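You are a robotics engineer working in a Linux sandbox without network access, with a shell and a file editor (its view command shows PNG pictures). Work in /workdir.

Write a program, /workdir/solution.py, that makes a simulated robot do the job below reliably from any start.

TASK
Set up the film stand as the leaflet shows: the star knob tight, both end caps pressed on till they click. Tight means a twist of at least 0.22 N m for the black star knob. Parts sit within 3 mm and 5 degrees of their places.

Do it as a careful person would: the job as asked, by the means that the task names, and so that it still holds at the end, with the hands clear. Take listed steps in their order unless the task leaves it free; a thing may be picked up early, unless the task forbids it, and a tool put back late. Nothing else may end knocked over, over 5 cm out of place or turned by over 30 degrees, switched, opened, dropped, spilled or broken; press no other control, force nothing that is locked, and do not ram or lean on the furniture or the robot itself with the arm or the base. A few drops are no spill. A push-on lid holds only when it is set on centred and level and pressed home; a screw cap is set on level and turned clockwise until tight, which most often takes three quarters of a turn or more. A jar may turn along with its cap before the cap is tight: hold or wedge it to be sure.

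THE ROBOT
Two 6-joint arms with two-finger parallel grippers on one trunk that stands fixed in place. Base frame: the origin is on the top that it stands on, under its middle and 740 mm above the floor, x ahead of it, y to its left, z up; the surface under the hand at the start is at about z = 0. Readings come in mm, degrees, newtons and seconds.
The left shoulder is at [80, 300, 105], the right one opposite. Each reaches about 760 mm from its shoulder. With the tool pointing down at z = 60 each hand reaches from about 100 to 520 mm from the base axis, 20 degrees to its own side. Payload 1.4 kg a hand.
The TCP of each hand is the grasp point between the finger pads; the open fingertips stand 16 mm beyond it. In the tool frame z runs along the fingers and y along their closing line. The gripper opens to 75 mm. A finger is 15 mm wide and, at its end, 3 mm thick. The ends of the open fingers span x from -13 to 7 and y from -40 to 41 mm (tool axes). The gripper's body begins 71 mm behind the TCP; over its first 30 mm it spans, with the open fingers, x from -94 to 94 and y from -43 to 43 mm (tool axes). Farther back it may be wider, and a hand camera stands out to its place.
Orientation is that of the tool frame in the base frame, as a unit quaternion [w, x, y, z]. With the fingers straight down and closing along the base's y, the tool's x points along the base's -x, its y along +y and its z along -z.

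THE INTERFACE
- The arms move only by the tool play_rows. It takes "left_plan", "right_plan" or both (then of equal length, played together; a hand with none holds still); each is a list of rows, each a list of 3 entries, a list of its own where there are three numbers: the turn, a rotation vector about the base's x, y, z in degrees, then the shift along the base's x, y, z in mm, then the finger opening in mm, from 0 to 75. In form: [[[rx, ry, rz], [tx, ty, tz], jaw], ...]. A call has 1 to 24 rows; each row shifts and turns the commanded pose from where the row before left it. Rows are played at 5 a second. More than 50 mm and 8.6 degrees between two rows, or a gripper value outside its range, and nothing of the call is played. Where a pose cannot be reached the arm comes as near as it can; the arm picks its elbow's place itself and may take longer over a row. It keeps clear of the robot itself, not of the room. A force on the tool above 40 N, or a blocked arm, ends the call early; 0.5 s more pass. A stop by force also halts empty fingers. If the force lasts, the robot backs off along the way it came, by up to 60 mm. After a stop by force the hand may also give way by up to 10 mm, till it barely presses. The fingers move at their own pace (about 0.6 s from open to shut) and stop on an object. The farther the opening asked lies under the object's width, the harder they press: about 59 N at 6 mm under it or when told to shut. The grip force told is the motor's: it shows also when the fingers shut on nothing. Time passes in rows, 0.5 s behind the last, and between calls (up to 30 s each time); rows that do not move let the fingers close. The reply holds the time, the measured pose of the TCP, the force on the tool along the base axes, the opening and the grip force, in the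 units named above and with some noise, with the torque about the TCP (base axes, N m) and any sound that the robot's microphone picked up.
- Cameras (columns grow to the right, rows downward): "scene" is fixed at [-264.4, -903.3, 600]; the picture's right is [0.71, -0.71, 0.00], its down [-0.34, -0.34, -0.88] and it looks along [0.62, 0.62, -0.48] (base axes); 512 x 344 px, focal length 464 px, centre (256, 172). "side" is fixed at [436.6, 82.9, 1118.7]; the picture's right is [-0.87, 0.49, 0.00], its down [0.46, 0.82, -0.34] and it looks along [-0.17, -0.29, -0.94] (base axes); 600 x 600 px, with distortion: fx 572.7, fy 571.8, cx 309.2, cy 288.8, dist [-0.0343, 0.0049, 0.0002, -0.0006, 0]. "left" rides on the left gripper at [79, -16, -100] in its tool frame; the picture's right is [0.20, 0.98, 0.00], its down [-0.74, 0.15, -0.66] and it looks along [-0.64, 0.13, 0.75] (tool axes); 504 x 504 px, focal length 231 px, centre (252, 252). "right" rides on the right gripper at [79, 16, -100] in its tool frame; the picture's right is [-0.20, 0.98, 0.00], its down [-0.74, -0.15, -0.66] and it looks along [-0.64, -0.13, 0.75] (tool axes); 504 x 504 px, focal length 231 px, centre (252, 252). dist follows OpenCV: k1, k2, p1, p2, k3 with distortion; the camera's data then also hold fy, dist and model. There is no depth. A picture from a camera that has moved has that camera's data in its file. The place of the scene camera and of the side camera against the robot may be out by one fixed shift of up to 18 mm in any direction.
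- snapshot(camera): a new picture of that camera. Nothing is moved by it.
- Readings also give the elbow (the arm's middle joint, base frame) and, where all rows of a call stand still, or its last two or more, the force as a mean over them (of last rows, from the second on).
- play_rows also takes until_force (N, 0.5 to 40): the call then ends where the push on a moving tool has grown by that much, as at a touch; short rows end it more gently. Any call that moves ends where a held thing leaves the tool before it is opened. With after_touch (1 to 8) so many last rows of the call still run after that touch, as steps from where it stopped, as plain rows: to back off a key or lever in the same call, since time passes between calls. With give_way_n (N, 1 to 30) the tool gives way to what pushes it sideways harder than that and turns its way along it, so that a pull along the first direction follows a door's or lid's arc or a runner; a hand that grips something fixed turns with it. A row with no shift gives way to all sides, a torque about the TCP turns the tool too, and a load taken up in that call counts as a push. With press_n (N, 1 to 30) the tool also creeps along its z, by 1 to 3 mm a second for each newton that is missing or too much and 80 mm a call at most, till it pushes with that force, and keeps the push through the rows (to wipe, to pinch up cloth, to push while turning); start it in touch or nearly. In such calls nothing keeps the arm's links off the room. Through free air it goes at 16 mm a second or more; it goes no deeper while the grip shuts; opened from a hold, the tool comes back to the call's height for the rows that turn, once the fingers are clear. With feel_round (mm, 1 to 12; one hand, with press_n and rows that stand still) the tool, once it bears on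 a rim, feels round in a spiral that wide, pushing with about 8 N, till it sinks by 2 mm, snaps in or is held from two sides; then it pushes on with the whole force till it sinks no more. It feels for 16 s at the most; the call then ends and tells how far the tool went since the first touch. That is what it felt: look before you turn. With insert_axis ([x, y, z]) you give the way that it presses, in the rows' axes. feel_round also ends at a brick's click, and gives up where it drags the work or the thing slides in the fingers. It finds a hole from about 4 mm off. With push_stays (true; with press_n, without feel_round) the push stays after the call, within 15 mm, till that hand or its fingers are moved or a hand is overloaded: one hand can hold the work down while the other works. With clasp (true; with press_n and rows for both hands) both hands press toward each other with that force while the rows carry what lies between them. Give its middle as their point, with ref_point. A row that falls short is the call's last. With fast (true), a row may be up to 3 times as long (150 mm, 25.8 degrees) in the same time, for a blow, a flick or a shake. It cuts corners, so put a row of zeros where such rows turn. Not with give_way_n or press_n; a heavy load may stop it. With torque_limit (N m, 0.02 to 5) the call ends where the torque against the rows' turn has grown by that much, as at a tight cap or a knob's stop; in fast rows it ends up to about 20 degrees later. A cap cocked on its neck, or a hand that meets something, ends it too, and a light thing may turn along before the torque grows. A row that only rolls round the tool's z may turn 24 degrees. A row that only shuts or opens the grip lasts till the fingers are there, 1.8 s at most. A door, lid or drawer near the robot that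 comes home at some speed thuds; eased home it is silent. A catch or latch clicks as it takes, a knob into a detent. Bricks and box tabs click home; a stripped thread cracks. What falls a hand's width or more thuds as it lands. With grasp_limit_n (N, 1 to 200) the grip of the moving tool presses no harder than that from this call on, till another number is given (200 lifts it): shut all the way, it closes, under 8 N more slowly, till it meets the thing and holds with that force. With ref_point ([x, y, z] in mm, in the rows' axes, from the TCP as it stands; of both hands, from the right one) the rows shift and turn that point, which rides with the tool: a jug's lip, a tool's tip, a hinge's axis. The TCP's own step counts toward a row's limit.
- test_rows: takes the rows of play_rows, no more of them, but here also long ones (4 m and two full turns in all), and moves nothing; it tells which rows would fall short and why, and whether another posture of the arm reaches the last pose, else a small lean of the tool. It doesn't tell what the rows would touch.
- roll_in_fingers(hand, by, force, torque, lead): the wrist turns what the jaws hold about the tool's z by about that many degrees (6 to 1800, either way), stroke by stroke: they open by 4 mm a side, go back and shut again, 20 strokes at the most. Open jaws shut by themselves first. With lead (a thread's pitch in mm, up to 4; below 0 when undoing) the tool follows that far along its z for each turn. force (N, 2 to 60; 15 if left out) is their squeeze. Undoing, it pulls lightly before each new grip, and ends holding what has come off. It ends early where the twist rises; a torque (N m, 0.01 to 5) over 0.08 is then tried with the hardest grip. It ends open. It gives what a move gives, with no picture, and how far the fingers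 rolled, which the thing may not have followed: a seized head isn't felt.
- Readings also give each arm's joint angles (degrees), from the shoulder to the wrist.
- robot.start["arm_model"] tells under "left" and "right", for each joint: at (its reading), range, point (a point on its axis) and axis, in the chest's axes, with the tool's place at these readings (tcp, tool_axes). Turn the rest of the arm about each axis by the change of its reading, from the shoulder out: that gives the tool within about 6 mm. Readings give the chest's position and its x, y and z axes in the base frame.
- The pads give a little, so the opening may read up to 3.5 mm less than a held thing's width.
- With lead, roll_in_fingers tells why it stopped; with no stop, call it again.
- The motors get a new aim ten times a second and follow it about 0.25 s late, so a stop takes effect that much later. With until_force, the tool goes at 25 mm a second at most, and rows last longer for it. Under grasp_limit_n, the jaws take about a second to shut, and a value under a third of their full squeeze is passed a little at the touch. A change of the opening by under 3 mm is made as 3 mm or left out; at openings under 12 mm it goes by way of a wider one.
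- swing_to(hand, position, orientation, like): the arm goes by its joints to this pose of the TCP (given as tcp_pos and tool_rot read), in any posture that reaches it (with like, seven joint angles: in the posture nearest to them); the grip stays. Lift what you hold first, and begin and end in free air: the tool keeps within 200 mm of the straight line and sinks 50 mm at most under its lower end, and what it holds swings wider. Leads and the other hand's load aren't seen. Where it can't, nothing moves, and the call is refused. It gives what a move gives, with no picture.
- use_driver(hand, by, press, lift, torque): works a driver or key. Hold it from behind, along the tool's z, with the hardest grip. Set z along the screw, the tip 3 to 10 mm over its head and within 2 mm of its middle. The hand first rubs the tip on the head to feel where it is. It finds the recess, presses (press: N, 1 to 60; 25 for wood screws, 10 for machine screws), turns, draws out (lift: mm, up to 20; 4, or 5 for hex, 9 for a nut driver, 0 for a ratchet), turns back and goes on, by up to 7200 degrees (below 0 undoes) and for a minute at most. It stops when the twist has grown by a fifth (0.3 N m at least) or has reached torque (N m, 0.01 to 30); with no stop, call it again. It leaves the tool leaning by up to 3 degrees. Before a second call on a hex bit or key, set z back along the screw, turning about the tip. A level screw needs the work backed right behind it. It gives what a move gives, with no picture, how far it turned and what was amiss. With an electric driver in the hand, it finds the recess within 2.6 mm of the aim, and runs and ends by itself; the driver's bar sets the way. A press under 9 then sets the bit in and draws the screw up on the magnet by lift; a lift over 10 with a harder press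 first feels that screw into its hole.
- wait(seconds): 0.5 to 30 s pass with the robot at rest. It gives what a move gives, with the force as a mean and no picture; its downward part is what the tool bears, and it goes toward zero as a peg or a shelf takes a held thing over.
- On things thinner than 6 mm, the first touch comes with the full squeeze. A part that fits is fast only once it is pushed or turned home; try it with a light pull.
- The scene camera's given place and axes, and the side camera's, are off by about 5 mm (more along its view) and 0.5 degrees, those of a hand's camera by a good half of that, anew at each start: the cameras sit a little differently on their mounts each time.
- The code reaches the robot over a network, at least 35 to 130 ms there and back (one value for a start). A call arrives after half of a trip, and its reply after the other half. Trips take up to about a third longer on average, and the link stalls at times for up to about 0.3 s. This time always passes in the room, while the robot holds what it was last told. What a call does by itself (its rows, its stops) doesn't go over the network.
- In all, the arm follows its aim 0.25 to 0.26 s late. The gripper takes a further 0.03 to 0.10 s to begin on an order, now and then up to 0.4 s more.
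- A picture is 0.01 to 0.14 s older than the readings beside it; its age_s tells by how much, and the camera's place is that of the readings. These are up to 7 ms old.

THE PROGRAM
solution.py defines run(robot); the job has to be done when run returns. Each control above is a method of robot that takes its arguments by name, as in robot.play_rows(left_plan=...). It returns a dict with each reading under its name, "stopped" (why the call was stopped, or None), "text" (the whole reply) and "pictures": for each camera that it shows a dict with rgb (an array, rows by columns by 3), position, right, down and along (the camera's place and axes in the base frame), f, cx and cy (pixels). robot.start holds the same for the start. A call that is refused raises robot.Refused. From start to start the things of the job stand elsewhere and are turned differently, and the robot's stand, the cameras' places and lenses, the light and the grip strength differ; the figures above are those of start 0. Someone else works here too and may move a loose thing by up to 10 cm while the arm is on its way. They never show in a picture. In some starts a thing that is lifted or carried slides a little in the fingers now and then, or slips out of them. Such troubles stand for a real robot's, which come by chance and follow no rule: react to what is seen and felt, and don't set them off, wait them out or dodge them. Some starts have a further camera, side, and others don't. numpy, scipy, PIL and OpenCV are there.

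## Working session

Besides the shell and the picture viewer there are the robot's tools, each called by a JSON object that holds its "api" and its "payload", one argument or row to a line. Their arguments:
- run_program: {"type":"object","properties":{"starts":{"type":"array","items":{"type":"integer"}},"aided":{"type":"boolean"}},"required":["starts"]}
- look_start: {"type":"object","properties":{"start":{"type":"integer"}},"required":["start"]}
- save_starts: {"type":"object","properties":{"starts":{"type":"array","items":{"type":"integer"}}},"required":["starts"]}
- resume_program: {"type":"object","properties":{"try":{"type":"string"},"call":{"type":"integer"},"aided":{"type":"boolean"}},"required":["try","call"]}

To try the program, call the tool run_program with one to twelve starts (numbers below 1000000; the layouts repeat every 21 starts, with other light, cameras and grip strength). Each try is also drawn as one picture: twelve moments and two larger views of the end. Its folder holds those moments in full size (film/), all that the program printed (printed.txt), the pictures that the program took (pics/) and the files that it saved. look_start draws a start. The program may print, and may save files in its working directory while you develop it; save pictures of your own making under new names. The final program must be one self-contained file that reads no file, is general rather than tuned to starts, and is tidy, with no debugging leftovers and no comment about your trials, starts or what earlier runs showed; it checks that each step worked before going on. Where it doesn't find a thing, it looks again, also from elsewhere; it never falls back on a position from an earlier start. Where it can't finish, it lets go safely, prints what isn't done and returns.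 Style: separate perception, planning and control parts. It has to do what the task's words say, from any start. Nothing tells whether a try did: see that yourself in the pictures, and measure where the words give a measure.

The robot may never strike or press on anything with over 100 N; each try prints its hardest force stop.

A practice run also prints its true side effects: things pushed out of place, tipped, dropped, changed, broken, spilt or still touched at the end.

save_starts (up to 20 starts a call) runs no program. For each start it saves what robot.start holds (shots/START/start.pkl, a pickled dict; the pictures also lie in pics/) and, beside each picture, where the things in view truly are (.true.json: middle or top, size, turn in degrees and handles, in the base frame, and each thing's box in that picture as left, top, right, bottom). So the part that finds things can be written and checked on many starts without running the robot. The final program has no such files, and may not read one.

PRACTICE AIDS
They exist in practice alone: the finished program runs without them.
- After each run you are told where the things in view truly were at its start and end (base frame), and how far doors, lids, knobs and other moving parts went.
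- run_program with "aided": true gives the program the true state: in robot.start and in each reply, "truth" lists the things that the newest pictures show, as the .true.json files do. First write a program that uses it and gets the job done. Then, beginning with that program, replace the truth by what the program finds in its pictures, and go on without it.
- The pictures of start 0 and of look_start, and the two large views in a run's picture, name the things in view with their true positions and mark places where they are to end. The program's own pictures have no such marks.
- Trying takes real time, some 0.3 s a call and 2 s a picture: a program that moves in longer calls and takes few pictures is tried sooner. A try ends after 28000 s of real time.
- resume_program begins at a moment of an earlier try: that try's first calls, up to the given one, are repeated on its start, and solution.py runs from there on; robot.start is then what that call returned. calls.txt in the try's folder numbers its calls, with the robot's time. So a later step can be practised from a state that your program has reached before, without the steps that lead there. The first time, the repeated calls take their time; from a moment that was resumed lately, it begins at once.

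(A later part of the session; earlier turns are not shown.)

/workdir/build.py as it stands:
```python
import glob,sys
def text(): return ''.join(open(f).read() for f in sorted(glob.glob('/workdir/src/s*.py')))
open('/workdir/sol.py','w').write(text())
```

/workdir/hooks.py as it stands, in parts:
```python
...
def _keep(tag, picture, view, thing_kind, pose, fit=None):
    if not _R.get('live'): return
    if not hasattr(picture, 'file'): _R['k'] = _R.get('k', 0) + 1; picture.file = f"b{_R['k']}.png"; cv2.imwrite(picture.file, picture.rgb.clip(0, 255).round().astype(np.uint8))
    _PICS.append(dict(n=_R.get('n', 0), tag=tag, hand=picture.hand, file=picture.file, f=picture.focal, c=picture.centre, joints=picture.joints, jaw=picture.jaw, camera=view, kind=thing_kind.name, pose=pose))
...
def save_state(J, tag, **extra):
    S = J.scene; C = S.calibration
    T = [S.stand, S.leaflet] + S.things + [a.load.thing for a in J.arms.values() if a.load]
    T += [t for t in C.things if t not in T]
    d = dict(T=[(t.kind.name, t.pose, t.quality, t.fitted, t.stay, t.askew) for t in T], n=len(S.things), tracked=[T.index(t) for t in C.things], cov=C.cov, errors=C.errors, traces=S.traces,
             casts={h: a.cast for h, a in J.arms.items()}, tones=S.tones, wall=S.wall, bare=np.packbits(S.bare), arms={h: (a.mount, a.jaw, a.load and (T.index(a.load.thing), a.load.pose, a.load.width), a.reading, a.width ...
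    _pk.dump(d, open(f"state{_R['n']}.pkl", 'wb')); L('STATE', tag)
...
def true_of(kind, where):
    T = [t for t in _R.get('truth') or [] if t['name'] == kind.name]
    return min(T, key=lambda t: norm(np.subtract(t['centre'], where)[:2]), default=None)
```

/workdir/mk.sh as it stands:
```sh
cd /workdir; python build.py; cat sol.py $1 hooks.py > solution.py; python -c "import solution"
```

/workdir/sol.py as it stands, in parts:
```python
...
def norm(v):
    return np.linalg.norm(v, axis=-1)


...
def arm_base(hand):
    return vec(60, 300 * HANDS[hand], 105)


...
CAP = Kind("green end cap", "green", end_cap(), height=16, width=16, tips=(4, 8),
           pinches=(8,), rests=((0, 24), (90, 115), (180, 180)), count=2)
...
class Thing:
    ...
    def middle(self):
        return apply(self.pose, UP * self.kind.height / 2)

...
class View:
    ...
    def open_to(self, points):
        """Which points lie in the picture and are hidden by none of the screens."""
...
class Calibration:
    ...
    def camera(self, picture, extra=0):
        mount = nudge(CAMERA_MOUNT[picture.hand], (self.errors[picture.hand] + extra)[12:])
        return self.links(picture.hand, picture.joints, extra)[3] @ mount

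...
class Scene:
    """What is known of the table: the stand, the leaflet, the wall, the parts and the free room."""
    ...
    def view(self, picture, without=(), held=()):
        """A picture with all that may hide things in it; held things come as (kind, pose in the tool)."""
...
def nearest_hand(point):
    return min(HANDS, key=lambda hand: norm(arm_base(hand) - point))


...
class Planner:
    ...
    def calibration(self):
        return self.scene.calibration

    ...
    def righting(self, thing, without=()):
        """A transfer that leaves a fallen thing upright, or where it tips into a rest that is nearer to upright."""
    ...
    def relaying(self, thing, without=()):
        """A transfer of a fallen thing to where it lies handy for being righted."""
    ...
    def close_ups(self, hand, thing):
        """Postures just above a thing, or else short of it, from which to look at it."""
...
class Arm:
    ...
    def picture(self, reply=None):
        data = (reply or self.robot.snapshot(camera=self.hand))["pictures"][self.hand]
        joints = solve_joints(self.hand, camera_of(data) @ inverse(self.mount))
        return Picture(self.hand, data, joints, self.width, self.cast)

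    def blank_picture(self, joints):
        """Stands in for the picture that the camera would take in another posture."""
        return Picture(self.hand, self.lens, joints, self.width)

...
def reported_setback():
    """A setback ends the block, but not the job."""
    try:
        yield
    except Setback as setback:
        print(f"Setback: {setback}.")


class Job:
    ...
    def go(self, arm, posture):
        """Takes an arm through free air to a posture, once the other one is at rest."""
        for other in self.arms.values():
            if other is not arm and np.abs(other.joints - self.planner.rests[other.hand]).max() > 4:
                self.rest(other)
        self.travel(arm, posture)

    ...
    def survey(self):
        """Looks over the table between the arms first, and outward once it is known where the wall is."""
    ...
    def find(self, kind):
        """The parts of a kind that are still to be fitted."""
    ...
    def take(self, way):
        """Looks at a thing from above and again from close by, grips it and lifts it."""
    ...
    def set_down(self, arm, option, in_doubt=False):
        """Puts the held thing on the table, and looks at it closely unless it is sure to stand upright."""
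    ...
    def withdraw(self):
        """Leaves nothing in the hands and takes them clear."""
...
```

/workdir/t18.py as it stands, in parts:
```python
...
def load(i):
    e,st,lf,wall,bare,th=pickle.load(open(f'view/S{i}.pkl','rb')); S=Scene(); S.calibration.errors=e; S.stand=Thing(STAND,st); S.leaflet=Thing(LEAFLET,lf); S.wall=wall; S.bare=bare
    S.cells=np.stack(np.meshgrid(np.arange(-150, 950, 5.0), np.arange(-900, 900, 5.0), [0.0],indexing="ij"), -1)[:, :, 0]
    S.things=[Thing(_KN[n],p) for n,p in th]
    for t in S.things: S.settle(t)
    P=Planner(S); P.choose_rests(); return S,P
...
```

View /workdir/view/a.png

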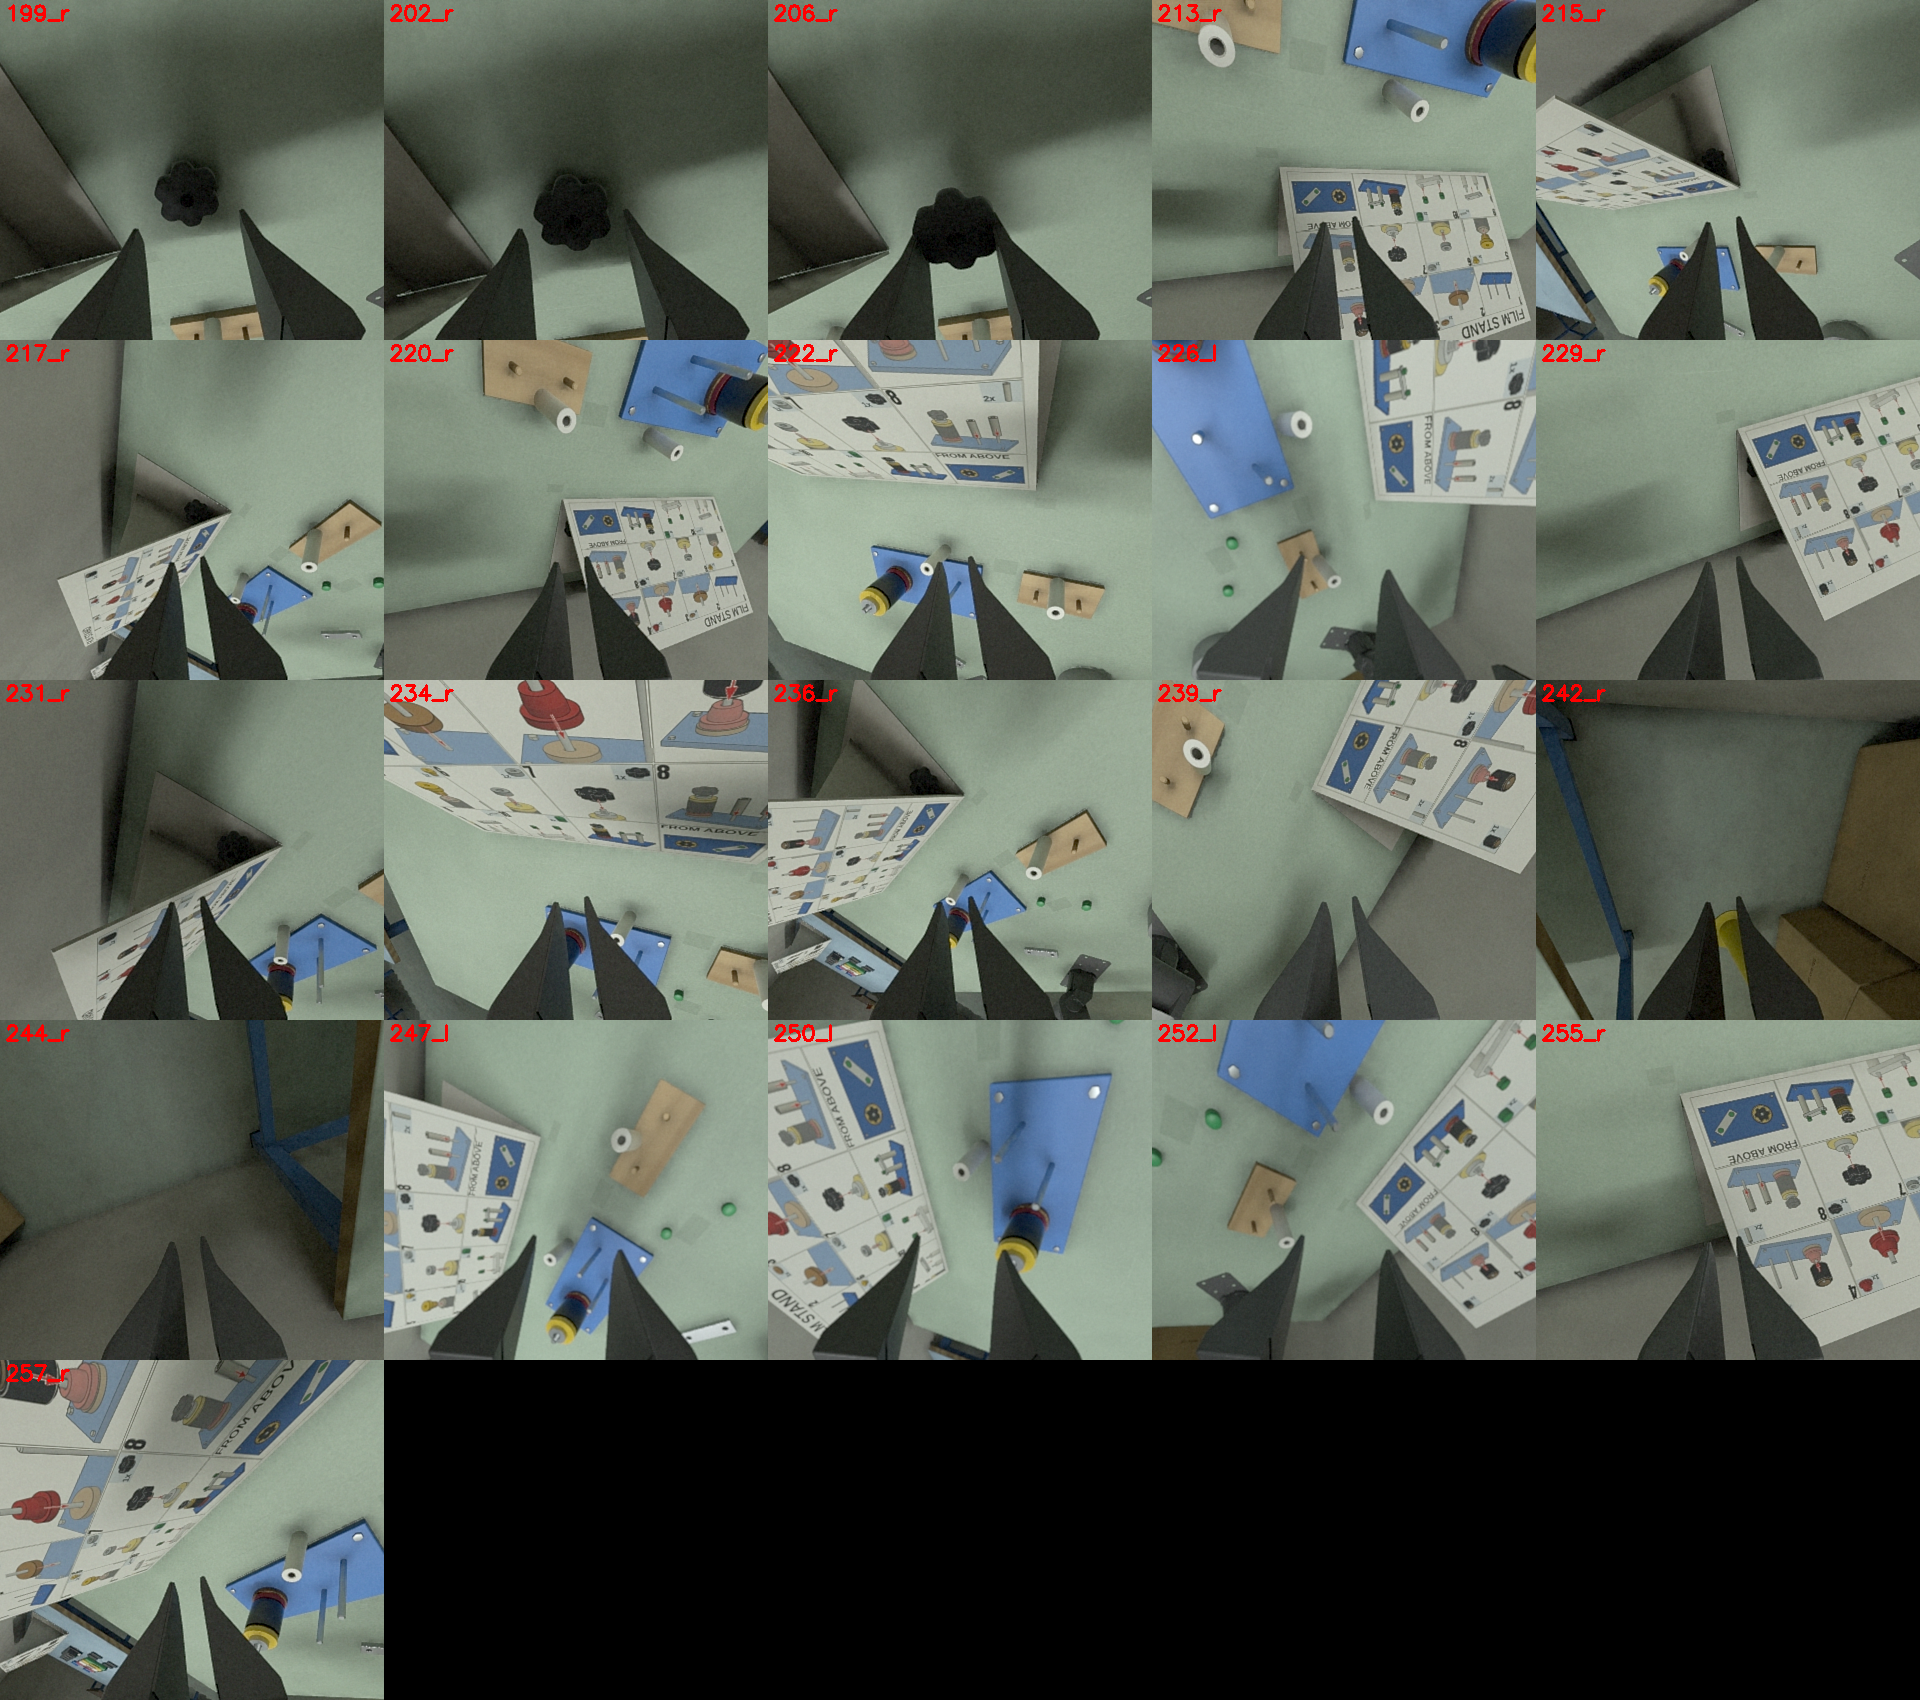

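```bash
cd /workdir
python - <<'EOF'
import json,glob
d=json.load(open(sorted(glob.glob('/workdir/shots/0/pics/*left.true.json'))[0]))
print(d if len(str(d))<900 else str(d)[:900])
EOF
cat src/s3_vision.py; grep -n "def tool_pose" -A8 src/s1_geometry.py
```

```text
{'time_s': 0.0, 'things': [{'name': 'cork brake disc', 'centre': [344.0, 16.0, 5.0], 'size': [60.0, 60.0, 10.0], 'yaw': -126.0, 'tilt': 0, 'foot_top_z': [0.0, 10.0]}, {'name': 'red core plug', 'centre': [520.0, 46.0, 15.0], 'size': [54.0, 54.0, 30.0], 'yaw': 92.0, 'tilt': 0, 'foot_top_z': [0.0, 30.0], 'box': [0, 189, 47, 236]}, {'name': 'black film roll', 'centre': [454.0, -71.0, 30.0], 'size': [56.0, 56.0, 60.0], 'yaw': 80.0, 'tilt': 0, 'foot_top_z': [0.0, 60.0]}, {'name': 'yellow core plug', 'centre': [146.0, -27.0, 15.0], 'size': [54.0, 54.0, 30.0], 'yaw': 171.0, 'tilt': 0, 'foot_top_z': [0.0, 30.0]}, {'name': 'steel pressure ring', 'centre': [390.0, 150.0, 5.0], 'size': [32.0, 32.0, 10.0], 'yaw': -4.0, 'tilt': 0, 'foot_top_z': [0.0, 10.0], 'box': [63, 85, 110, 131]}, {'name': 'white guide roller', 'centre': [481.0, -252.0, 38.0], 'size': [22.0, 22.0, 75.0], 'yaw': 125.0, 'tilt': 0, '


# ======================================================================================
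# Perception: fitting shapes to pictures
# ======================================================================================

def sample(image, pixels, method=cv2.INTER_LINEAR):
    """The image's values at a two-dimensional array of pixel positions."""
    return cv2.remap(image, pixels.astype(np.float32), None, method, borderMode=cv2.BORDER_REPLICATE)


LEVELS = np.arange(1024.0)
LIGHT = np.where(LEVELS > 10, ((LEVELS + 14) / 269) ** 2.4, LEVELS / 3295)  # the light that an sRGB level stands for


def colour_cast(rgb):
    """A hand camera's colour cast, judged by the body of the gripper, which it always has in view."""
    cast = LIGHT[np.asarray(rgb)[410:490, 200:300]].mean((0, 1)) / (1, 1, 0.85)
    return cast / cast.prod() ** (1 / 3)


def balanced(rgb, cast):
    """A picture without its colour cast. Clipped channels are filled in from the others, as for a pale colour."""
    image = cv2.LUT(rgb, np.interp(LIGHT[:256, None, None] / cast, LIGHT, LEVELS).astype(np.float32) + 0.1)
    spots = np.nonzero(rgb > 248)[:2]
    values, clipped = image[spots], rgb[spots] > 248
    low = np.where(clipped, values.max(1, keepdims=True), values).min(1, keepdims=True)
    high = np.where(clipped, low, values).max(1, keepdims=True)
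    image[spots] = np.maximum(values, clipped * low ** 2 / high)
    return image


class Picture:
    """A hand camera's picture and how the arm stood for it. Edges are worked out only where they are asked for."""

    def __init__(self, hand, data, joints, jaw, cast=1.0):
        self.hand, self.joints, self.jaw = hand, joints, jaw
        self.raw, self.cast = np.ascontiguousarray(data["rgb"], np.uint8), cast
        self.focal, self.centre = data["f"], vec(data["cx"], data["cy"]) - 0.5
        self.size = vec(*self.raw.shape[1::-1])
        self.masks = {}

    def tones(self):
        """Logarithmic brightness, greenness and warmth."""
        mix = np.float32([[0.3, 0.5, 0.2], [-0.5, 1, -0.5], [0.5, 0, -0.5]])
        return cv2.transform(np.log(balanced(cv2.GaussianBlur(self.raw, (0, 0), 0.8), self.cast) + 4), mix)

    def window(self, pixels):
        """The first pixel and the slices of a window round a two-dimensional array of pixel positions."""
        low = np.clip(pixels.min((0, 1)) - 12, 0, self.size - 4).astype(int)
        high = np.maximum(pixels.max((0, 1)) + 13, low + 4).astype(int)
        return low, np.s_[low[1]:high[1], low[0]:high[0]]

    def slopes(self, window):
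        """Gradients of brightness and of two colour differences, against the local brightness."""
        mix = np.float32([[0.3, 0.5, 0.2], [-0.8, 1.6, -0.8], [0.7, 0, -0.7]])
        image = cv2.GaussianBlur(cv2.transform(balanced(self.raw[window], self.cast), mix), (0, 0), 0.6)
        level = cv2.GaussianBlur(image[..., 0], (0, 0), 6)[..., None] + 40
        return [cv2.Scharr(image, -1, dx, 1 - dx) / (32 * level) for dx in (1, 0)]

    def edge_field(self, window):
        """Edge strength from 0 to 1 as a vector that turns twice as fast as the edge."""
        gx, gy = self.slopes(window)
        doubled = [product @ np.ones(3, np.float32) for product in (gx * gx - gy * gy, 2 * gx * gy)]
        return np.dstack(doubled / (cv2.magnitude(*doubled) + 0.035 ** 2))

    def pixels(self, points):
        """Where points given in the camera's axes appear."""
        return points[..., :2] / np.maximum(points[..., 2:], 1) * self.focal + self.centre

    def rays(self, pixels):
        flat = (pixels - self.centre) / self.focal
        return np.concatenate([flat, np.ones_like(flat[..., :1])], -1)

    def inside(self, pixels, border=3):
        return np.all((pixels > border) & (pixels < self.size - 1 - border), -1)

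    def nearest_edges(self, pixels, normals, reach):
        """How far along each normal the best edge lies, and how clear it is from 0 to 1."""
        steps = np.arange(-reach - 1, reach + 1.01, 0.5)
        line = pixels[:, None] + normals[:, None] * steps[:, None]
        corner, window = self.window(line)
        gx, gy = (sample(slope, line - corner, cv2.INTER_CUBIC) for slope in self.slopes(window))
        nx, ny = normals.T[:, :, None, None]
        across, lengthwise = norm(gx * nx + gy * ny), norm(gx * ny - gy * nx)
        before, here, after = across[:, :-2], across[:, 1:-1], across[:, 2:]
        power = np.maximum(here ** 2 - 3 * lengthwise[:, 1:-1] ** 2, 0)
        clear = (here >= before) * (here >= after) * power / (power + 0.02 ** 2)
        best = (clear * here ** 0.5 * np.exp(-(steps[1:-1] / reach) ** 2)).argmax(1)
        a, b, c, clear = (v[np.arange(len(best)), best] for v in (before, here, after, clear))
        return steps[best + 1] + 0.25 * np.clip((c - a) / (2 * b - a - c + 1e-9), -1, 1), clear


@dataclass
class View:
    """A picture with its camera's place, the colour masks for it and what may hide things in it."""
    picture: Picture
    camera: np.ndarray
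    table_tone: np.ndarray
    screens: list = field(default_factory=list)

    def mask(self, colour, window=np.s_[:]):
        """Ones where the picture has a colour."""
        masks = self.picture.masks
        if not masks:
            masks.update({name: np.packbits(mask, 1) for name, mask in colour_masks(self.picture, self.table_tone)})
        return np.unpackbits(masks[colour], 1, self.picture.raw.shape[1])[window].astype(np.float32)

    def pixels(self, points):
        return self.picture.pixels(apply(inverse(self.camera), points))

    def ground(self, pixels, height):
        """Where the rays through pixels come down to a height."""
        rays = self.picture.rays(pixels) @ self.camera[:3, :3].T
        drop = (height - self.camera[2, 3]) / np.minimum(rays[..., 2:], -0.02)
        return self.camera[:3, 3] + rays * drop

    def open_to(self, points):
        """Which points lie in the picture and are hidden by none of the screens."""
        eye = self.camera[:3, 3]
        shown = self.picture.inside(self.pixels(points))
        for shape, pose, swell in self.screens:
            if shown.any():
                shown[shown] = shape.entry(
                    apply(inverse(pose), eye), (points[shown] - eye) @ pose[:3, :3], swell) > 1
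        return shown


class Outline:
    """The edges of a shape as a view would show them, and how they move when it is nudged."""

    def __init__(self, view, shape, pose, most=160):
        eye = apply(inverse(pose), view.camera[:3, 3])
        edges = shape.edges
        facing = np.einsum("nij,nj->ni", edges[:, 2:], eye - edges[:, 0]) > 0
        bend = (edges[:, 2] * edges[:, 3]).sum(1)
        border = facing[:, 0] != facing[:, 1]
        keep = border | (facing.all(1) & ((bend < 0.6) | (bend > 0.99999)))
        edges, border = edges[keep], border[keep]
        rays = edges[:, 0] - eye
        length = norm(np.cross(rays, edges[:, 1])) / norm(rays) ** 2 * view.picture.focal
        count = np.cumsum(length) // max(2.0, length.sum() / (1.5 * most))
        keep = np.diff(count, prepend=-1) > 0
        edges, border, rays = edges[keep], border[keep], rays[keep]
        entry = shape.entry(eye, rays, -0.25)
        points, outer = apply(pose, edges[:, 0]), border & np.isinf(entry)
        shown = entry > 1
        if shape.smooth:
            shown &= outer | np.all(edges[:, 2] == edges[:, 3], 1)
        keep = shown & view.open_to(points)
        self.share, self.outer = keep.sum() / max(1, shown.sum()), outer[keep]
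        edges, rays, points = edges[keep], rays[keep], points[keep]
        facing = np.einsum("nij,nj->ni", edges[:, 2:], rays) < 0
        self.on_top = self.outer & np.any(facing & (edges[:, 2:] @ pose[2, :3] > 0.7), 1)
        normals = np.cross(rays, edges[:, 1])
        normals *= np.where((normals * edges[:, 2:].sum(1)).sum(1) < 0, -1, 1)[:, None]
        normals = (normals @ pose[:3, :3].T @ view.camera[:3, :3])[:, :2]
        self.normals = normals / (norm(normals)[:, None] + 1e-9)
        self.points, self.pixels = points, view.pixels(points)
        arms = points - pose[:3, 3]
        moves = [np.broadcast_to(axis, arms.shape) for axis in np.eye(3)]
        moves += [np.radians(np.cross(axis, arms)) for axis in np.eye(3)]
        self.motion = np.stack([view.pixels(points + move * 0.01) - self.pixels for move in moves], -1) * 100

    def scores(self, view, steps, colour, blur):
        """How well edges and colour agree with the outline after each of the steps."""
        pixels = self.pixels + np.einsum("nik,sk->sni", self.motion, steps)
        corner, window = view.picture.window(pixels)
        edges, mask = (cv2.GaussianBlur(image, (0, 0), blur)
                       for image in (view.picture.edge_field(window), view.mask(colour, window)))
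        (nx, ny), step, pixels = self.normals.T, self.normals * (1.5 + blur / 2), pixels - corner
        doubled = sample(edges, pixels)
        score = doubled[..., 0] * (nx * nx - ny * ny) + doubled[..., 1] * 2 * nx * ny
        score += self.outer * (sample(mask, pixels - step) - 0.7 * sample(mask, pixels + step))
        return score.mean(1)


@dataclass
class Fit:
    """A shape's pose in one view.

    Support is the share of its outline that the picture confirms. Tint is the share that has its colour,
    all round or else along its top: the sides of a pale thing may take on the table's tone.
    """
    pose: np.ndarray
    cov: np.ndarray
    support: float = 0.0
    tint: float = 0.0
    share: float = 0.0
    count: int = 0

    @property
    def quality(self):
        return self.support * min(1.0, self.tint / 0.55)


def search_pose(view, shape, colour, pose, cov):
    """Draws poses from the prior and narrows in on those that match the picture best."""
    random = np.random.default_rng(0)
    weights, step, scatter = np.linalg.inv(cov), np.zeros(6), cov
    for _ in range(6):
        outline = Outline(view, shape, nudge(pose, step), most=70)
        if len(outline.pixels) < 8:
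            break
        wander = np.sqrt(np.einsum("nik,kl,nil->n", outline.motion, scatter, outline.motion).mean())
        if wander < 0.9:
            break
        trials = random.standard_normal((900 if wander > 5 else 300, 6)) @ np.linalg.cholesky(scatter).T * 1.4
        trials[0] = 0
        scores = outline.scores(view, trials, colour, np.clip(wander / 4, 0.7, 3))
        scores -= 0.006 * np.einsum("si,ij,sj->s", trials + step, weights, trials + step)
        best = trials[np.argsort(-scores)[:12]]
        scatter = 0.5 * np.cov(best.T) + 0.12 * scatter
        step = step + best[0]
    return step


def fit_pose(view, shape, colour, pose, cov):
    """The most likely pose of a shape, given a prior pose, its covariance and the view."""
    step = np.r_[search_pose(view, shape, colour, pose, cov), 0]
    prior = block_diag(np.linalg.inv(cov), 1 / 0.15 ** 2)
    for reach in (2.5, 2.0, 1.5, 1.5):
        outline = Outline(view, shape, nudge(pose, step[:6]))
        if len(outline.pixels) < 8:
            return Fit(pose, cov)
        offsets, clear = view.picture.nearest_edges(outline.pixels, outline.normals, reach)
        slopes = np.c_[np.einsum("ni,nik->nk", outline.normals, outline.motion), outline.outer]
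        offsets, change = offsets - step[6] * outline.outer, np.zeros(7)
        for scale in (reach / 2, reach / 3, reach / 4):
            weights = clear / (1 + ((offsets - slopes @ change) / scale) ** 2) ** 2 / 0.4 ** 2
            information = slopes.T @ (slopes * weights[:, None]) + prior
            change = np.linalg.solve(information, slopes.T @ (weights * offsets) - prior @ step)
        step += change
    agreed = (np.abs(offsets - slopes @ change) < 0.8) & (clear > 0.35)
    tints = sample(view.mask(colour), (outline.pixels - 2 * outline.normals)[None])[0]
    tint = max(tints[part].sum() / max(3, part.sum()) for part in (outline.outer, outline.on_top))
    return Fit(nudge(pose, step[:6]), np.linalg.inv(information)[:6, :6],
               agreed.mean(), tint, outline.share, len(agreed))


def colour_masks(picture, table_tone):
    """Each colour's name and its pixels, judged against the table's tone so that the light drops out."""
    level, green, warm = cv2.split(picture.tones() - np.float32([0, *table_tone]))
    like_table = (np.abs(green) < 0.05) & (np.abs(warm) < 0.09)
    light = level - np.percentile(level[like_table] if like_table.sum() > 2000 else level, 70)
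    yield "table", like_table & (light > -1.0)
    yield "blue", (warm < -0.2) & (green < 0.15)
    yield "red", (green < -0.24) & (warm > 0.07)
    yield "yellow", (warm > 0.3) & (green > 0.08) & (green > warm - 0.33)
    yield "brown", (warm > 0.15) & (green < warm - 0.19) & (green > -0.22) & (green < 0.12)
    yield "green", (green > 0.2) & (warm < 0.15) & (light > -1.8)
    yield "black", light < -0.85
    yield "dusky", (light < -0.6) & (np.abs(green) < 0.16) & (np.abs(warm - 0.1) < 0.2) | (light < -1.6)
    yield "paper", (green < -0.06) & (green > -0.25) & (np.abs(warm) < 0.25) & (light > -0.3)
    yield "pale", (green < -0.04) & (green > -0.25) & (warm > -0.25) & (warm < 0.12) & (light > -0.9)
131:def tool_pose(point, yaw, tilt):
132-    """The tool at a point, its closing line level, its fingers leaning by tilt toward yaw."""
133-    return shift(point) @ turn(2, yaw) @ turn(1, -tilt) @ POINTING_DOWN
134-
135-
136-def link_poses(hand, joints):
137-    """Poses of the upper arm, forearm, wrist and tool; the joints may be many sets."""
138-    q = np.moveaxis(np.asarray(joints, float), -1, 0)
139-    upper = shift(arm_base(hand)) @ turn(2, q[0]) @ shift(20, 0, 0) @ turn(1, q[1])
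```

```bash
cd /workdir; cat > x5.py <<'EOF'

def _shoot(J, t, label, rng, count=18):
    for hand, arm in J.arms.items():
        Q = J.planner.close_ups(hand, t)
        if not len(Q): continue
        Q = Q[rng.permutation(len(Q))[:count // 2]]
        for q in Q[np.argsort(Q[:, 5])]:
            if J.scene.view(arm.blank_picture(q), [t]).open_to(t.inside).mean() < 0.9: continue
            with reported_setback():
                J.go(arm, q); p = arm.picture()
                _keep('cap', p, J.calibration.camera(p), CAP, t.reversed if label else t.pose)
def run(robot):
    Scene.is_reversed = lambda *a: False
    J = Job(robot); J.survey(); rng = np.random.default_rng(0)
    t = min(J.find(CAP), key=lambda t: abs(norm(t.place - arm_base(nearest_hand(t.place))) - 370))
    _shoot(J, t, False, rng, 12)
    t.pose = t.reversed
    for k in range(2):
        way = J.planner.righting(t) or J.planner.relaying(t)
        J.take(way); J.set_down(J.arms[way.hand], way.place)
        t = J.scene.things[-1]; print(t.kind.name, t.middle.round(), round(t.angle), true_of(CAP, t.middle)['tilt'])
        save_state(J, 'cap'); _shoot(J, t, True, rng, 26 if k == 0 else 14)
    J.withdraw()
EOF
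bash mk.sh x5.py
```

```text
(no output)
```

{"api": "run_program", "payload": {
  "starts": [709,65,69,602,705,706,710,703],
  "aided": true
}}

```text
start 709: the program ran to its end; ended at 370 s after 194 calls; force stops 0; side effects: none; picture: runs/064_start709/film.png
truly, at the start (base frame, mm): cork brake disc middle [482.0, 83.0, 5.0], turned 116.0 degrees; red core plug middle [651.0, 247.0, 15.0], turned -156.0 degrees; black film roll middle [436.0, 418.0, 30.0], turned -16.0 degrees; yellow core plug middle [284.0, 227.0, 15.0], turned -117.0 degrees; steel pressure ring middle [533.0, 390.0, 5.0], turned -151.0 degrees; white guide roller middle [113.0, -113.0, 38.0], turned -106.0 degrees; white guide roller middle [277.0, 95.0, 50.0], turned -74.0 degrees; tie bar middle [166.0, 188.0, 5.0], turned -180.0 degrees; black star knob middle [290.0, -229.0, 12.0], turned 156.0 degrees; green end cap middle [106.0, 105.0, 8.0], turned -134.0 degrees; green end cap middle [339.0, -41.0, 8.0], turned -180.0 degrees; roller holder middle [237.0, -74.0, 20.0], turned -135.0 degrees; leaflet middle [563.0, -69.0, 133.0], turned -136.0 degrees
truly, at the end (base frame, mm): cork brake disc middle [482.0, 83.0, 5.0], turned 116.0 degrees; red core plug middle [651.0, 247.0, 15.0], turned -156.0 degrees; black film roll middle [436.0, 418.0, 30.0], turned -16.0 degrees; yellow core plug middle [284.0, 227.0, 15.0], turned -117.0 degrees; steel pressure ring middle [533.0, 390.0, 5.0], turned -151.0 degrees; white guide roller middle [113.0, -113.0, 38.0], turned -106.0 degrees; white guide roller middle [277.0, 95.0, 50.0], turned -74.0 degrees; tie bar middle [166.0, 188.0, 5.0], turned -180.0 degrees; black star knob middle [290.0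, -229.0, 12.0], turned 156.0 degrees; green end cap middle [106.0, 105.0, 8.0], turned -134.0 degrees; green end cap middle [369.0, -42.0, 8.0], turned 145.0 degrees; roller holder middle [237.0, -74.0, 20.0], turned -135.0 degrees; leaflet middle [563.0, -69.0, 133.0], turned -136.0 degrees
green end cap [ 366. -254.    8.] 90 90
green end cap [371. -39.   8.] 90 90

start 65: the program ran to its end; ended at 368 s after 204 calls; force stops 0; side effects: none; picture: runs/064_start65/film.png
truly, at the start (base frame, mm): cork brake disc middle [432.0, 309.0, 5.0], turned -12.0 degrees; red core plug middle [381.0, 420.0, 15.0], turned 63.0 degrees; black film roll middle [669.0, 431.0, 30.0], turned -75.0 degrees; yellow core plug middle [286.0, 287.0, 15.0], turned -15.0 degrees; steel pressure ring middle [481.0, 558.0, 5.0], turned -4.0 degrees; white guide roller middle [123.0, -3.0, 38.0], turned -147.0 degrees; white guide roller middle [384.0, 134.0, 50.0], turned 15.0 degrees; tie bar middle [139.0, 118.0, 5.0], turned 74.0 degrees; black star knob middle [52.0, -89.0, 12.0], turned 53.0 degrees; green end cap middle [356.0, -150.0, 8.0], turned -95.0 degrees; green end cap middle [289.0, -156.0, 8.0], turned -44.0 degrees; roller holder middle [237.0, -74.0, 20.0], turned -135.0 degrees; leaflet middle [560.0, 0.0, 133.0], turned -130.0 degrees
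truly, at the end (base frame, mm): cork brake disc middle [432.0, 309.0, 5.0], turned -12.0 degrees; red core plug middle [381.0, 420.0, 15.0], turned 63.0 degrees; black film roll middle [669.0, 431.0, 30.0], turned -75.0 degrees; yellow core plug middle [286.0, 287.0, 15.0], turned -15.0 degrees; steel pressure ring middle [481.0, 558.0, 5.0], turned -4.0 degrees; white guide roller middle [123.0, -3.0, 38.0], turned -147.0 degrees; white guide roller middle [384.0, 134.0, 50.0], turned 15.0 degrees; tie bar middle [139.0, 118.0, 5.0], turned 74.0 degrees; black star knob middle [52.0, -89.0, 12.0], turned 53.0 degrees; green end cap middle [305.0, -259.0, 8.0], turned 99.0 degrees; green end cap middle [289.0, -156.0, 8.0], turned -44.0 degrees; roller holder middle [237.0, -74.0, 20.0], turned -135.0 degrees
green end cap [ 369. -217.    8.] 90 90
green end cap [ 306. -260.    8.] 90 90
Setback: the right arm fell short.

start 69: the program ran to its end; ended at 304 s after 190 calls; force stops 0; side effects: none; picture: runs/064_start69/film.png
truly, at the start (base frame, mm): cork brake disc middle [486.0, -20.0, 5.0], turned -46.0 degrees; red core plug middle [301.0, 41.0, 15.0], turned -20.0 degrees; black film roll middle [461.0, -267.0, 30.0], turned -61.0 degrees; yellow core plug middle [249.0, -268.0, 15.0], turned -162.0 degrees; steel pressure ring middle [325.0, 150.0, 5.0], turned 171.0 degrees; white guide roller middle [429.0, -571.0, 38.0], turned -52.0 degrees; white guide roller middle [233.0, -487.0, 38.0], turned 95.0 degrees; tie bar middle [283.0, -412.0, 5.0], turned 108.0 degrees; black star knob middle [310.0, -661.0, 12.0], turned 87.0 degrees; green end cap middle [182.0, -303.0, 8.0], turned 134.0 degrees; green end cap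 middle [148.0, -496.0, 8.0], turned 47.0 degrees; roller holder middle [420.0, -485.0, 20.0], turned -90.0 degrees; leaflet middle [633.0, -295.0, 133.0], turned -87.0 degrees
truly, at the end (base frame, mm): cork brake disc middle [486.0, -20.0, 5.0], turned -46.0 degrees; red core plug middle [301.0, 41.0, 15.0], turned -20.0 degrees; black film roll middle [461.0, -267.0, 30.0], turned -61.0 degrees; yellow core plug middle [249.0, -268.0, 15.0], turned -162.0 degrees; steel pressure ring middle [325.0, 150.0, 5.0], turned 171.0 degrees; white guide roller middle [429.0, -571.0, 38.0], turned -52.0 degrees; white guide roller middle [233.0, -487.0, 38.0], turned 95.0 degrees; tie bar middle [283.0, -412.0, 5.0], turned 108.0 degrees; black star knob middle [310.0, -661.0, 12.0], turned 87.0 degrees; green end cap middle [182.0, -303.0, 8.0], turned 134.0 degrees; green end cap middle [348.0, -51.0, 8.0], turned -95.0 degrees; roller holder middle [420.0, -485.0, 20.0], turned -90.0 degrees; leaflet middle [633.0, -295.0, 133.0], turned -87.0 degrees
green end cap [343. -59.   8.] 90 89
green end cap [347. -52.   8.] 0 180

start 602: the program ran to its end; ended at 324 s after 203 calls; force stops 0; side effects: none; picture: runs/064_start602/film.png
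truly, at the start (base frame, mm): cork brake disc middle [442.0, 46.0, 5.0], turned 152.0 degrees; red core plug middle [429.0, 146.0, 15.0], turned 39.0 degrees; black film roll middle [231.0, 114.0, 30.0], turned 87.0 degrees; yellow core plug middle [146.0, -104.0, 15.0], turned -95.0 degrees; steel pressure ring middle [284.0, -95.0, 5.0], turned -143.0 degrees; white guide roller middle [458.0, -163.0, 38.0], turned 3.0 degrees; white guide roller middle [376.0, -312.0, 50.0], turned 154.0 degrees; tie bar middle [522.0, -667.0, 5.0], turned 80.0 degrees; black star knob middle [393.0, -595.0, 12.0], turned 19.0 degrees; green end cap middle [390.0, -101.0, 8.0], turned 38.0 degrees; green end cap middle [244.0, -446.0, 8.0], turned -37.0 degrees; roller holder middle [420.0, -485.0, 20.0], turned -90.0 degrees
truly, at the end (base frame, mm): cork brake disc middle [442.0, 46.0, 5.0], turned 152.0 degrees; red core plug middle [429.0, 146.0, 15.0], turned 39.0 degrees; black film roll middle [231.0, 114.0, 30.0], turned 87.0 degrees; yellow core plug middle [146.0, -104.0, 15.0], turned -95.0 degrees; steel pressure ring middle [284.0, -95.0, 5.0], turned -143.0 degrees; white guide roller middle [458.0, -163.0, 38.0], turned 3.0 degrees; white guide roller middle [376.0, -312.0, 50.0], turned 154.0 degrees; tie bar middle [522.0, -667.0, 5.0], turned 80.0 degrees; black star knob middle [393.0, -595.0, 12.0], turned 19.0 degrees; green end cap middle [309.0, 18.0, 8.0], turned 157.0 degrees; green end cap middle [244.0, -446.0, 8.0], turned -37.0 degrees; roller holder middle [420.0, -485.0, 20.0], turned -90.0 degrees; leaflet middle [622.0, -282.0, 133.0], turned -92.0 degrees
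green end cap [237.   3.   8.] 90 90
green end cap [308.  17.   8.] 0 180

start 705: the program ran to its end; ended at 295 s after 161 calls; force stops 0; side effects: none; picture: runs/064_start705/film.png
truly, at the start (base frame, mm): cork brake disc middle [496.0, 259.0, 5.0], turned 18.0 degrees; red core plug middle [304.0, 263.0, 15.0], turned 29.0 degrees; black film roll middle [516.0, 453.0, 30.0], turned 21.0 degrees; yellow core plug middle [520.0, 126.0, 15.0], turned 78.0 degrees; steel pressure ring middle [365.0, 400.0, 5.0], turned -62.0 degrees; white guide roller middle [237.0, -84.0, 50.0], turned 148.0 degrees; white guide roller middle [387.0, 39.0, 38.0], turned 32.0 degrees; tie bar middle [181.0, 239.0, 5.0], turned -159.0 degrees; black star knob middle [347.0, -225.0, 12.0], turned -49.0 degrees; green end cap middle [217.0, 51.0, 8.0], turned 42.0 degrees; green end cap middle [137.0, 33.0, 8.0], turned -146.0 degrees; roller holder middle [216.0, -72.0, 20.0], turned -136.0 degrees; leaflet middle [585.0, -51.0, 133.0], turned -134.0 degrees
truly, at the end (base frame, mm): cork brake disc middle [496.0, 259.0, 5.0], turned 18.0 degrees; red core plug middle [304.0, 263.0, 15.0], turned 29.0 degrees; black film roll middle [516.0, 453.0, 30.0], turned 21.0 degrees; yellow core plug middle [520.0, 126.0, 15.0], turned 78.0 degrees; steel pressure ring middle [365.0, 400.0, 5.0], turned -62.0 degrees; white guide roller middle [237.0, -84.0, 50.0], turned 148.0 degrees; white guide roller middle [387.0, 39.0, 38.0], turned 32.0 degrees; tie bar middle [181.0, 239.0, 5.0], turned -159.0 degrees; black star knob middle [347.0, -225.0, 12.0], turned -49.0 degrees; green end cap middle [449.0, 359.0, 8.0], turned -81.0 degrees;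 green end cap middle [137.0, 33.0, 8.0], turned -146.0 degrees; roller holder middle [216.0, -72.0, 20.0], turned -136.0 degrees
green end cap [450. 361.   8.] 90 90
green end cap [451. 358.   8.] 90 90

start 706: the program ran to its end; ended at 361 s after 210 calls; force stops 0; side effects: none; picture: runs/064_start706/film.png
truly, at the start (base frame, mm): cork brake disc middle [227.0, 266.0, 5.0], turned 145.0 degrees; red core plug middle [330.0, 409.0, 15.0], turned -174.0 degrees; black film roll middle [352.0, 547.0, 30.0], turned 76.0 degrees; yellow core plug middle [234.0, 474.0, 15.0], turned 76.0 degrees; steel pressure ring middle [454.0, 564.0, 5.0], turned -147.0 degrees; white guide roller middle [350.0, -160.0, 38.0], turned 111.0 degrees; white guide roller middle [363.0, 10.0, 11.0], turned 109.0 degrees; tie bar middle [480.0, -89.0, 5.0], turned -9.0 degrees; black star knob middle [221.0, 141.0, 12.0], turned -62.0 degrees; green end cap middle [281.0, 141.0, 8.0], turned 96.0 degrees; green end cap middle [326.0, -43.0, 8.0], turned -72.0 degrees; roller holder middle [427.0, 33.0, 20.0], turned -72.0 degrees
truly, at the end (base frame, mm): cork brake disc middle [227.0, 266.0, 5.0], turned 145.0 degrees; red core plug middle [330.0, 409.0, 15.0], turned -174.0 degrees; black film roll middle [352.0, 547.0, 30.0], turned 76.0 degrees; steel pressure ring middle [454.0, 564.0, 5.0], turned -147.0 degrees; white guide roller middle [350.0, -160.0, 38.0], turned 111.0 degrees; white guide roller middle [363.0, 10.0, 11.0], turned 109.0 degrees; tie bar middle [480.0, -89.0, 5.0], turned -9.0 degrees; black star knob middle [221.0, 141.0, 12.0], turned -62.0 degrees; green end cap middle [281.0, 141.0, 8.0], turned 96.0 degrees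; green end cap middle [230.0, -40.0, 8.0], turned 53.0 degrees; leaflet middle [605.0, 282.0, 133.0], turned -94.0 degrees; roller holder middle [427.0, 33.0, 20.0], turned -72.0 degrees
green end cap [230.   2.   8.] 90 90
green end cap [230. -37.   8.] 0 180

start 710: the program ran to its end; ended at 249 s after 146 calls; force stops 0; side effects: none; picture: runs/064_start710/film.png
truly, at the start (base frame, mm): cork brake disc middle [236.0, -126.0, 5.0], turned 140.0 degrees; red core plug middle [163.0, -214.0, 15.0], turned -84.0 degrees; black film roll middle [164.0, 25.0, 30.0], turned 127.0 degrees; yellow core plug middle [394.0, -49.0, 15.0], turned -46.0 degrees; steel pressure ring middle [185.0, -77.0, 5.0], turned -168.0 degrees; white guide roller middle [352.0, -188.0, 50.0], turned -68.0 degrees; white guide roller middle [478.0, -190.0, 38.0], turned 83.0 degrees; tie bar middle [249.0, -260.0, 5.0], turned 4.0 degrees; black star knob middle [565.0, -538.0, 12.0], turned -82.0 degrees; green end cap middle [481.0, -352.0, 8.0], turned 17.0 degrees; green end cap middle [700.0, -390.0, 8.0], turned 78.0 degrees; roller holder middle [569.0, -329.0, 20.0], turned -45.0 degrees; leaflet middle [632.0, -58.0, 133.0], turned -51.0 degrees
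truly, at the end (base frame, mm): cork brake disc middle [236.0, -126.0, 5.0], turned 140.0 degrees; red core plug middle [163.0, -214.0, 15.0], turned -84.0 degrees; black film roll middle [164.0, 25.0, 30.0], turned 127.0 degrees; yellow core plug middle [394.0, -49.0, 15.0], turned -46.0 degrees; steel pressure ring middle [185.0, -77.0, 5.0], turned -168.0 degrees; white guide roller middle [352.0, -188.0, 50.0], turned -68.0 degrees; white guide roller middle [478.0, -190.0, 38.0], turned 83.0 degrees; tie bar middle [249.0, -260.0, 5.0], turned 4.0 degrees; black star knob middle [565.0, -538.0, 12.0], turned -82.0 degrees; green end cap middle [387.0, -458.0, 8.0], turned -47.0 degrees; green end cap middle [700.0, -390.0, 8.0], turned 78.0 degrees; roller holder middle [569.0, -329.0, 20.0], turned -45.0 degrees
green end cap [ 391. -462.    8.] 90 90
green end cap [ 389. -459.    8.] 0 180

start 703: the program ran to its end; ended at 333 s after 195 calls; force stops 0; side effects: none; picture: runs/064_start703/film.png
truly, at the start (base frame, mm): cork brake disc middle [234.0, -355.0, 5.0], turned -84.0 degrees; red core plug middle [106.0, 68.0, 15.0], turned -79.0 degrees; black film roll middle [279.0, -7.0, 30.0], turned 137.0 degrees; yellow core plug middle [82.0, -82.0, 15.0], turned 162.0 degrees; steel pressure ring middle [371.0, 68.0, 5.0], turned 123.0 degrees; white guide roller middle [257.0, -227.0, 11.0], turned -45.0 degrees; white guide roller middle [639.0, -408.0, 38.0], turned 73.0 degrees; tie bar middle [460.0, -433.0, 5.0], turned -159.0 degrees; black star knob middle [531.0, -468.0, 12.0], turned -38.0 degrees; green end cap middle [386.0, -406.0, 8.0], turned -13.0 degrees; green end cap middle [527.0, -376.0, 8.0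], turned 124.0 degrees; roller holder middle [569.0, -329.0, 20.0], turned -45.0 degrees; leaflet middle [616.0, -106.0, 133.0], turned -41.0 degrees
truly, at the end (base frame, mm): cork brake disc middle [234.0, -355.0, 5.0], turned -84.0 degrees; red core plug middle [106.0, 68.0, 15.0], turned -79.0 degrees; black film roll middle [279.0, -7.0, 30.0], turned 137.0 degrees; yellow core plug middle [82.0, -82.0, 15.0], turned 162.0 degrees; steel pressure ring middle [371.0, 68.0, 5.0], turned 123.0 degrees; white guide roller middle [257.0, -227.0, 11.0], turned -45.0 degrees; white guide roller middle [639.0, -408.0, 38.0], turned 73.0 degrees; tie bar middle [460.0, -433.0, 5.0], turned -159.0 degrees; black star knob middle [531.0, -468.0, 12.0], turned -38.0 degrees; green end cap middle [330.0, 182.0, 8.0], turned 22.0 degrees; green end cap middle [527.0, -376.0, 8.0], turned 124.0 degrees; roller holder middle [569.0, -329.0, 20.0], turned -45.0 degrees
green end cap [225.  97.   8.] 90 90
green end cap [328. 180.   8.] 0 180
```

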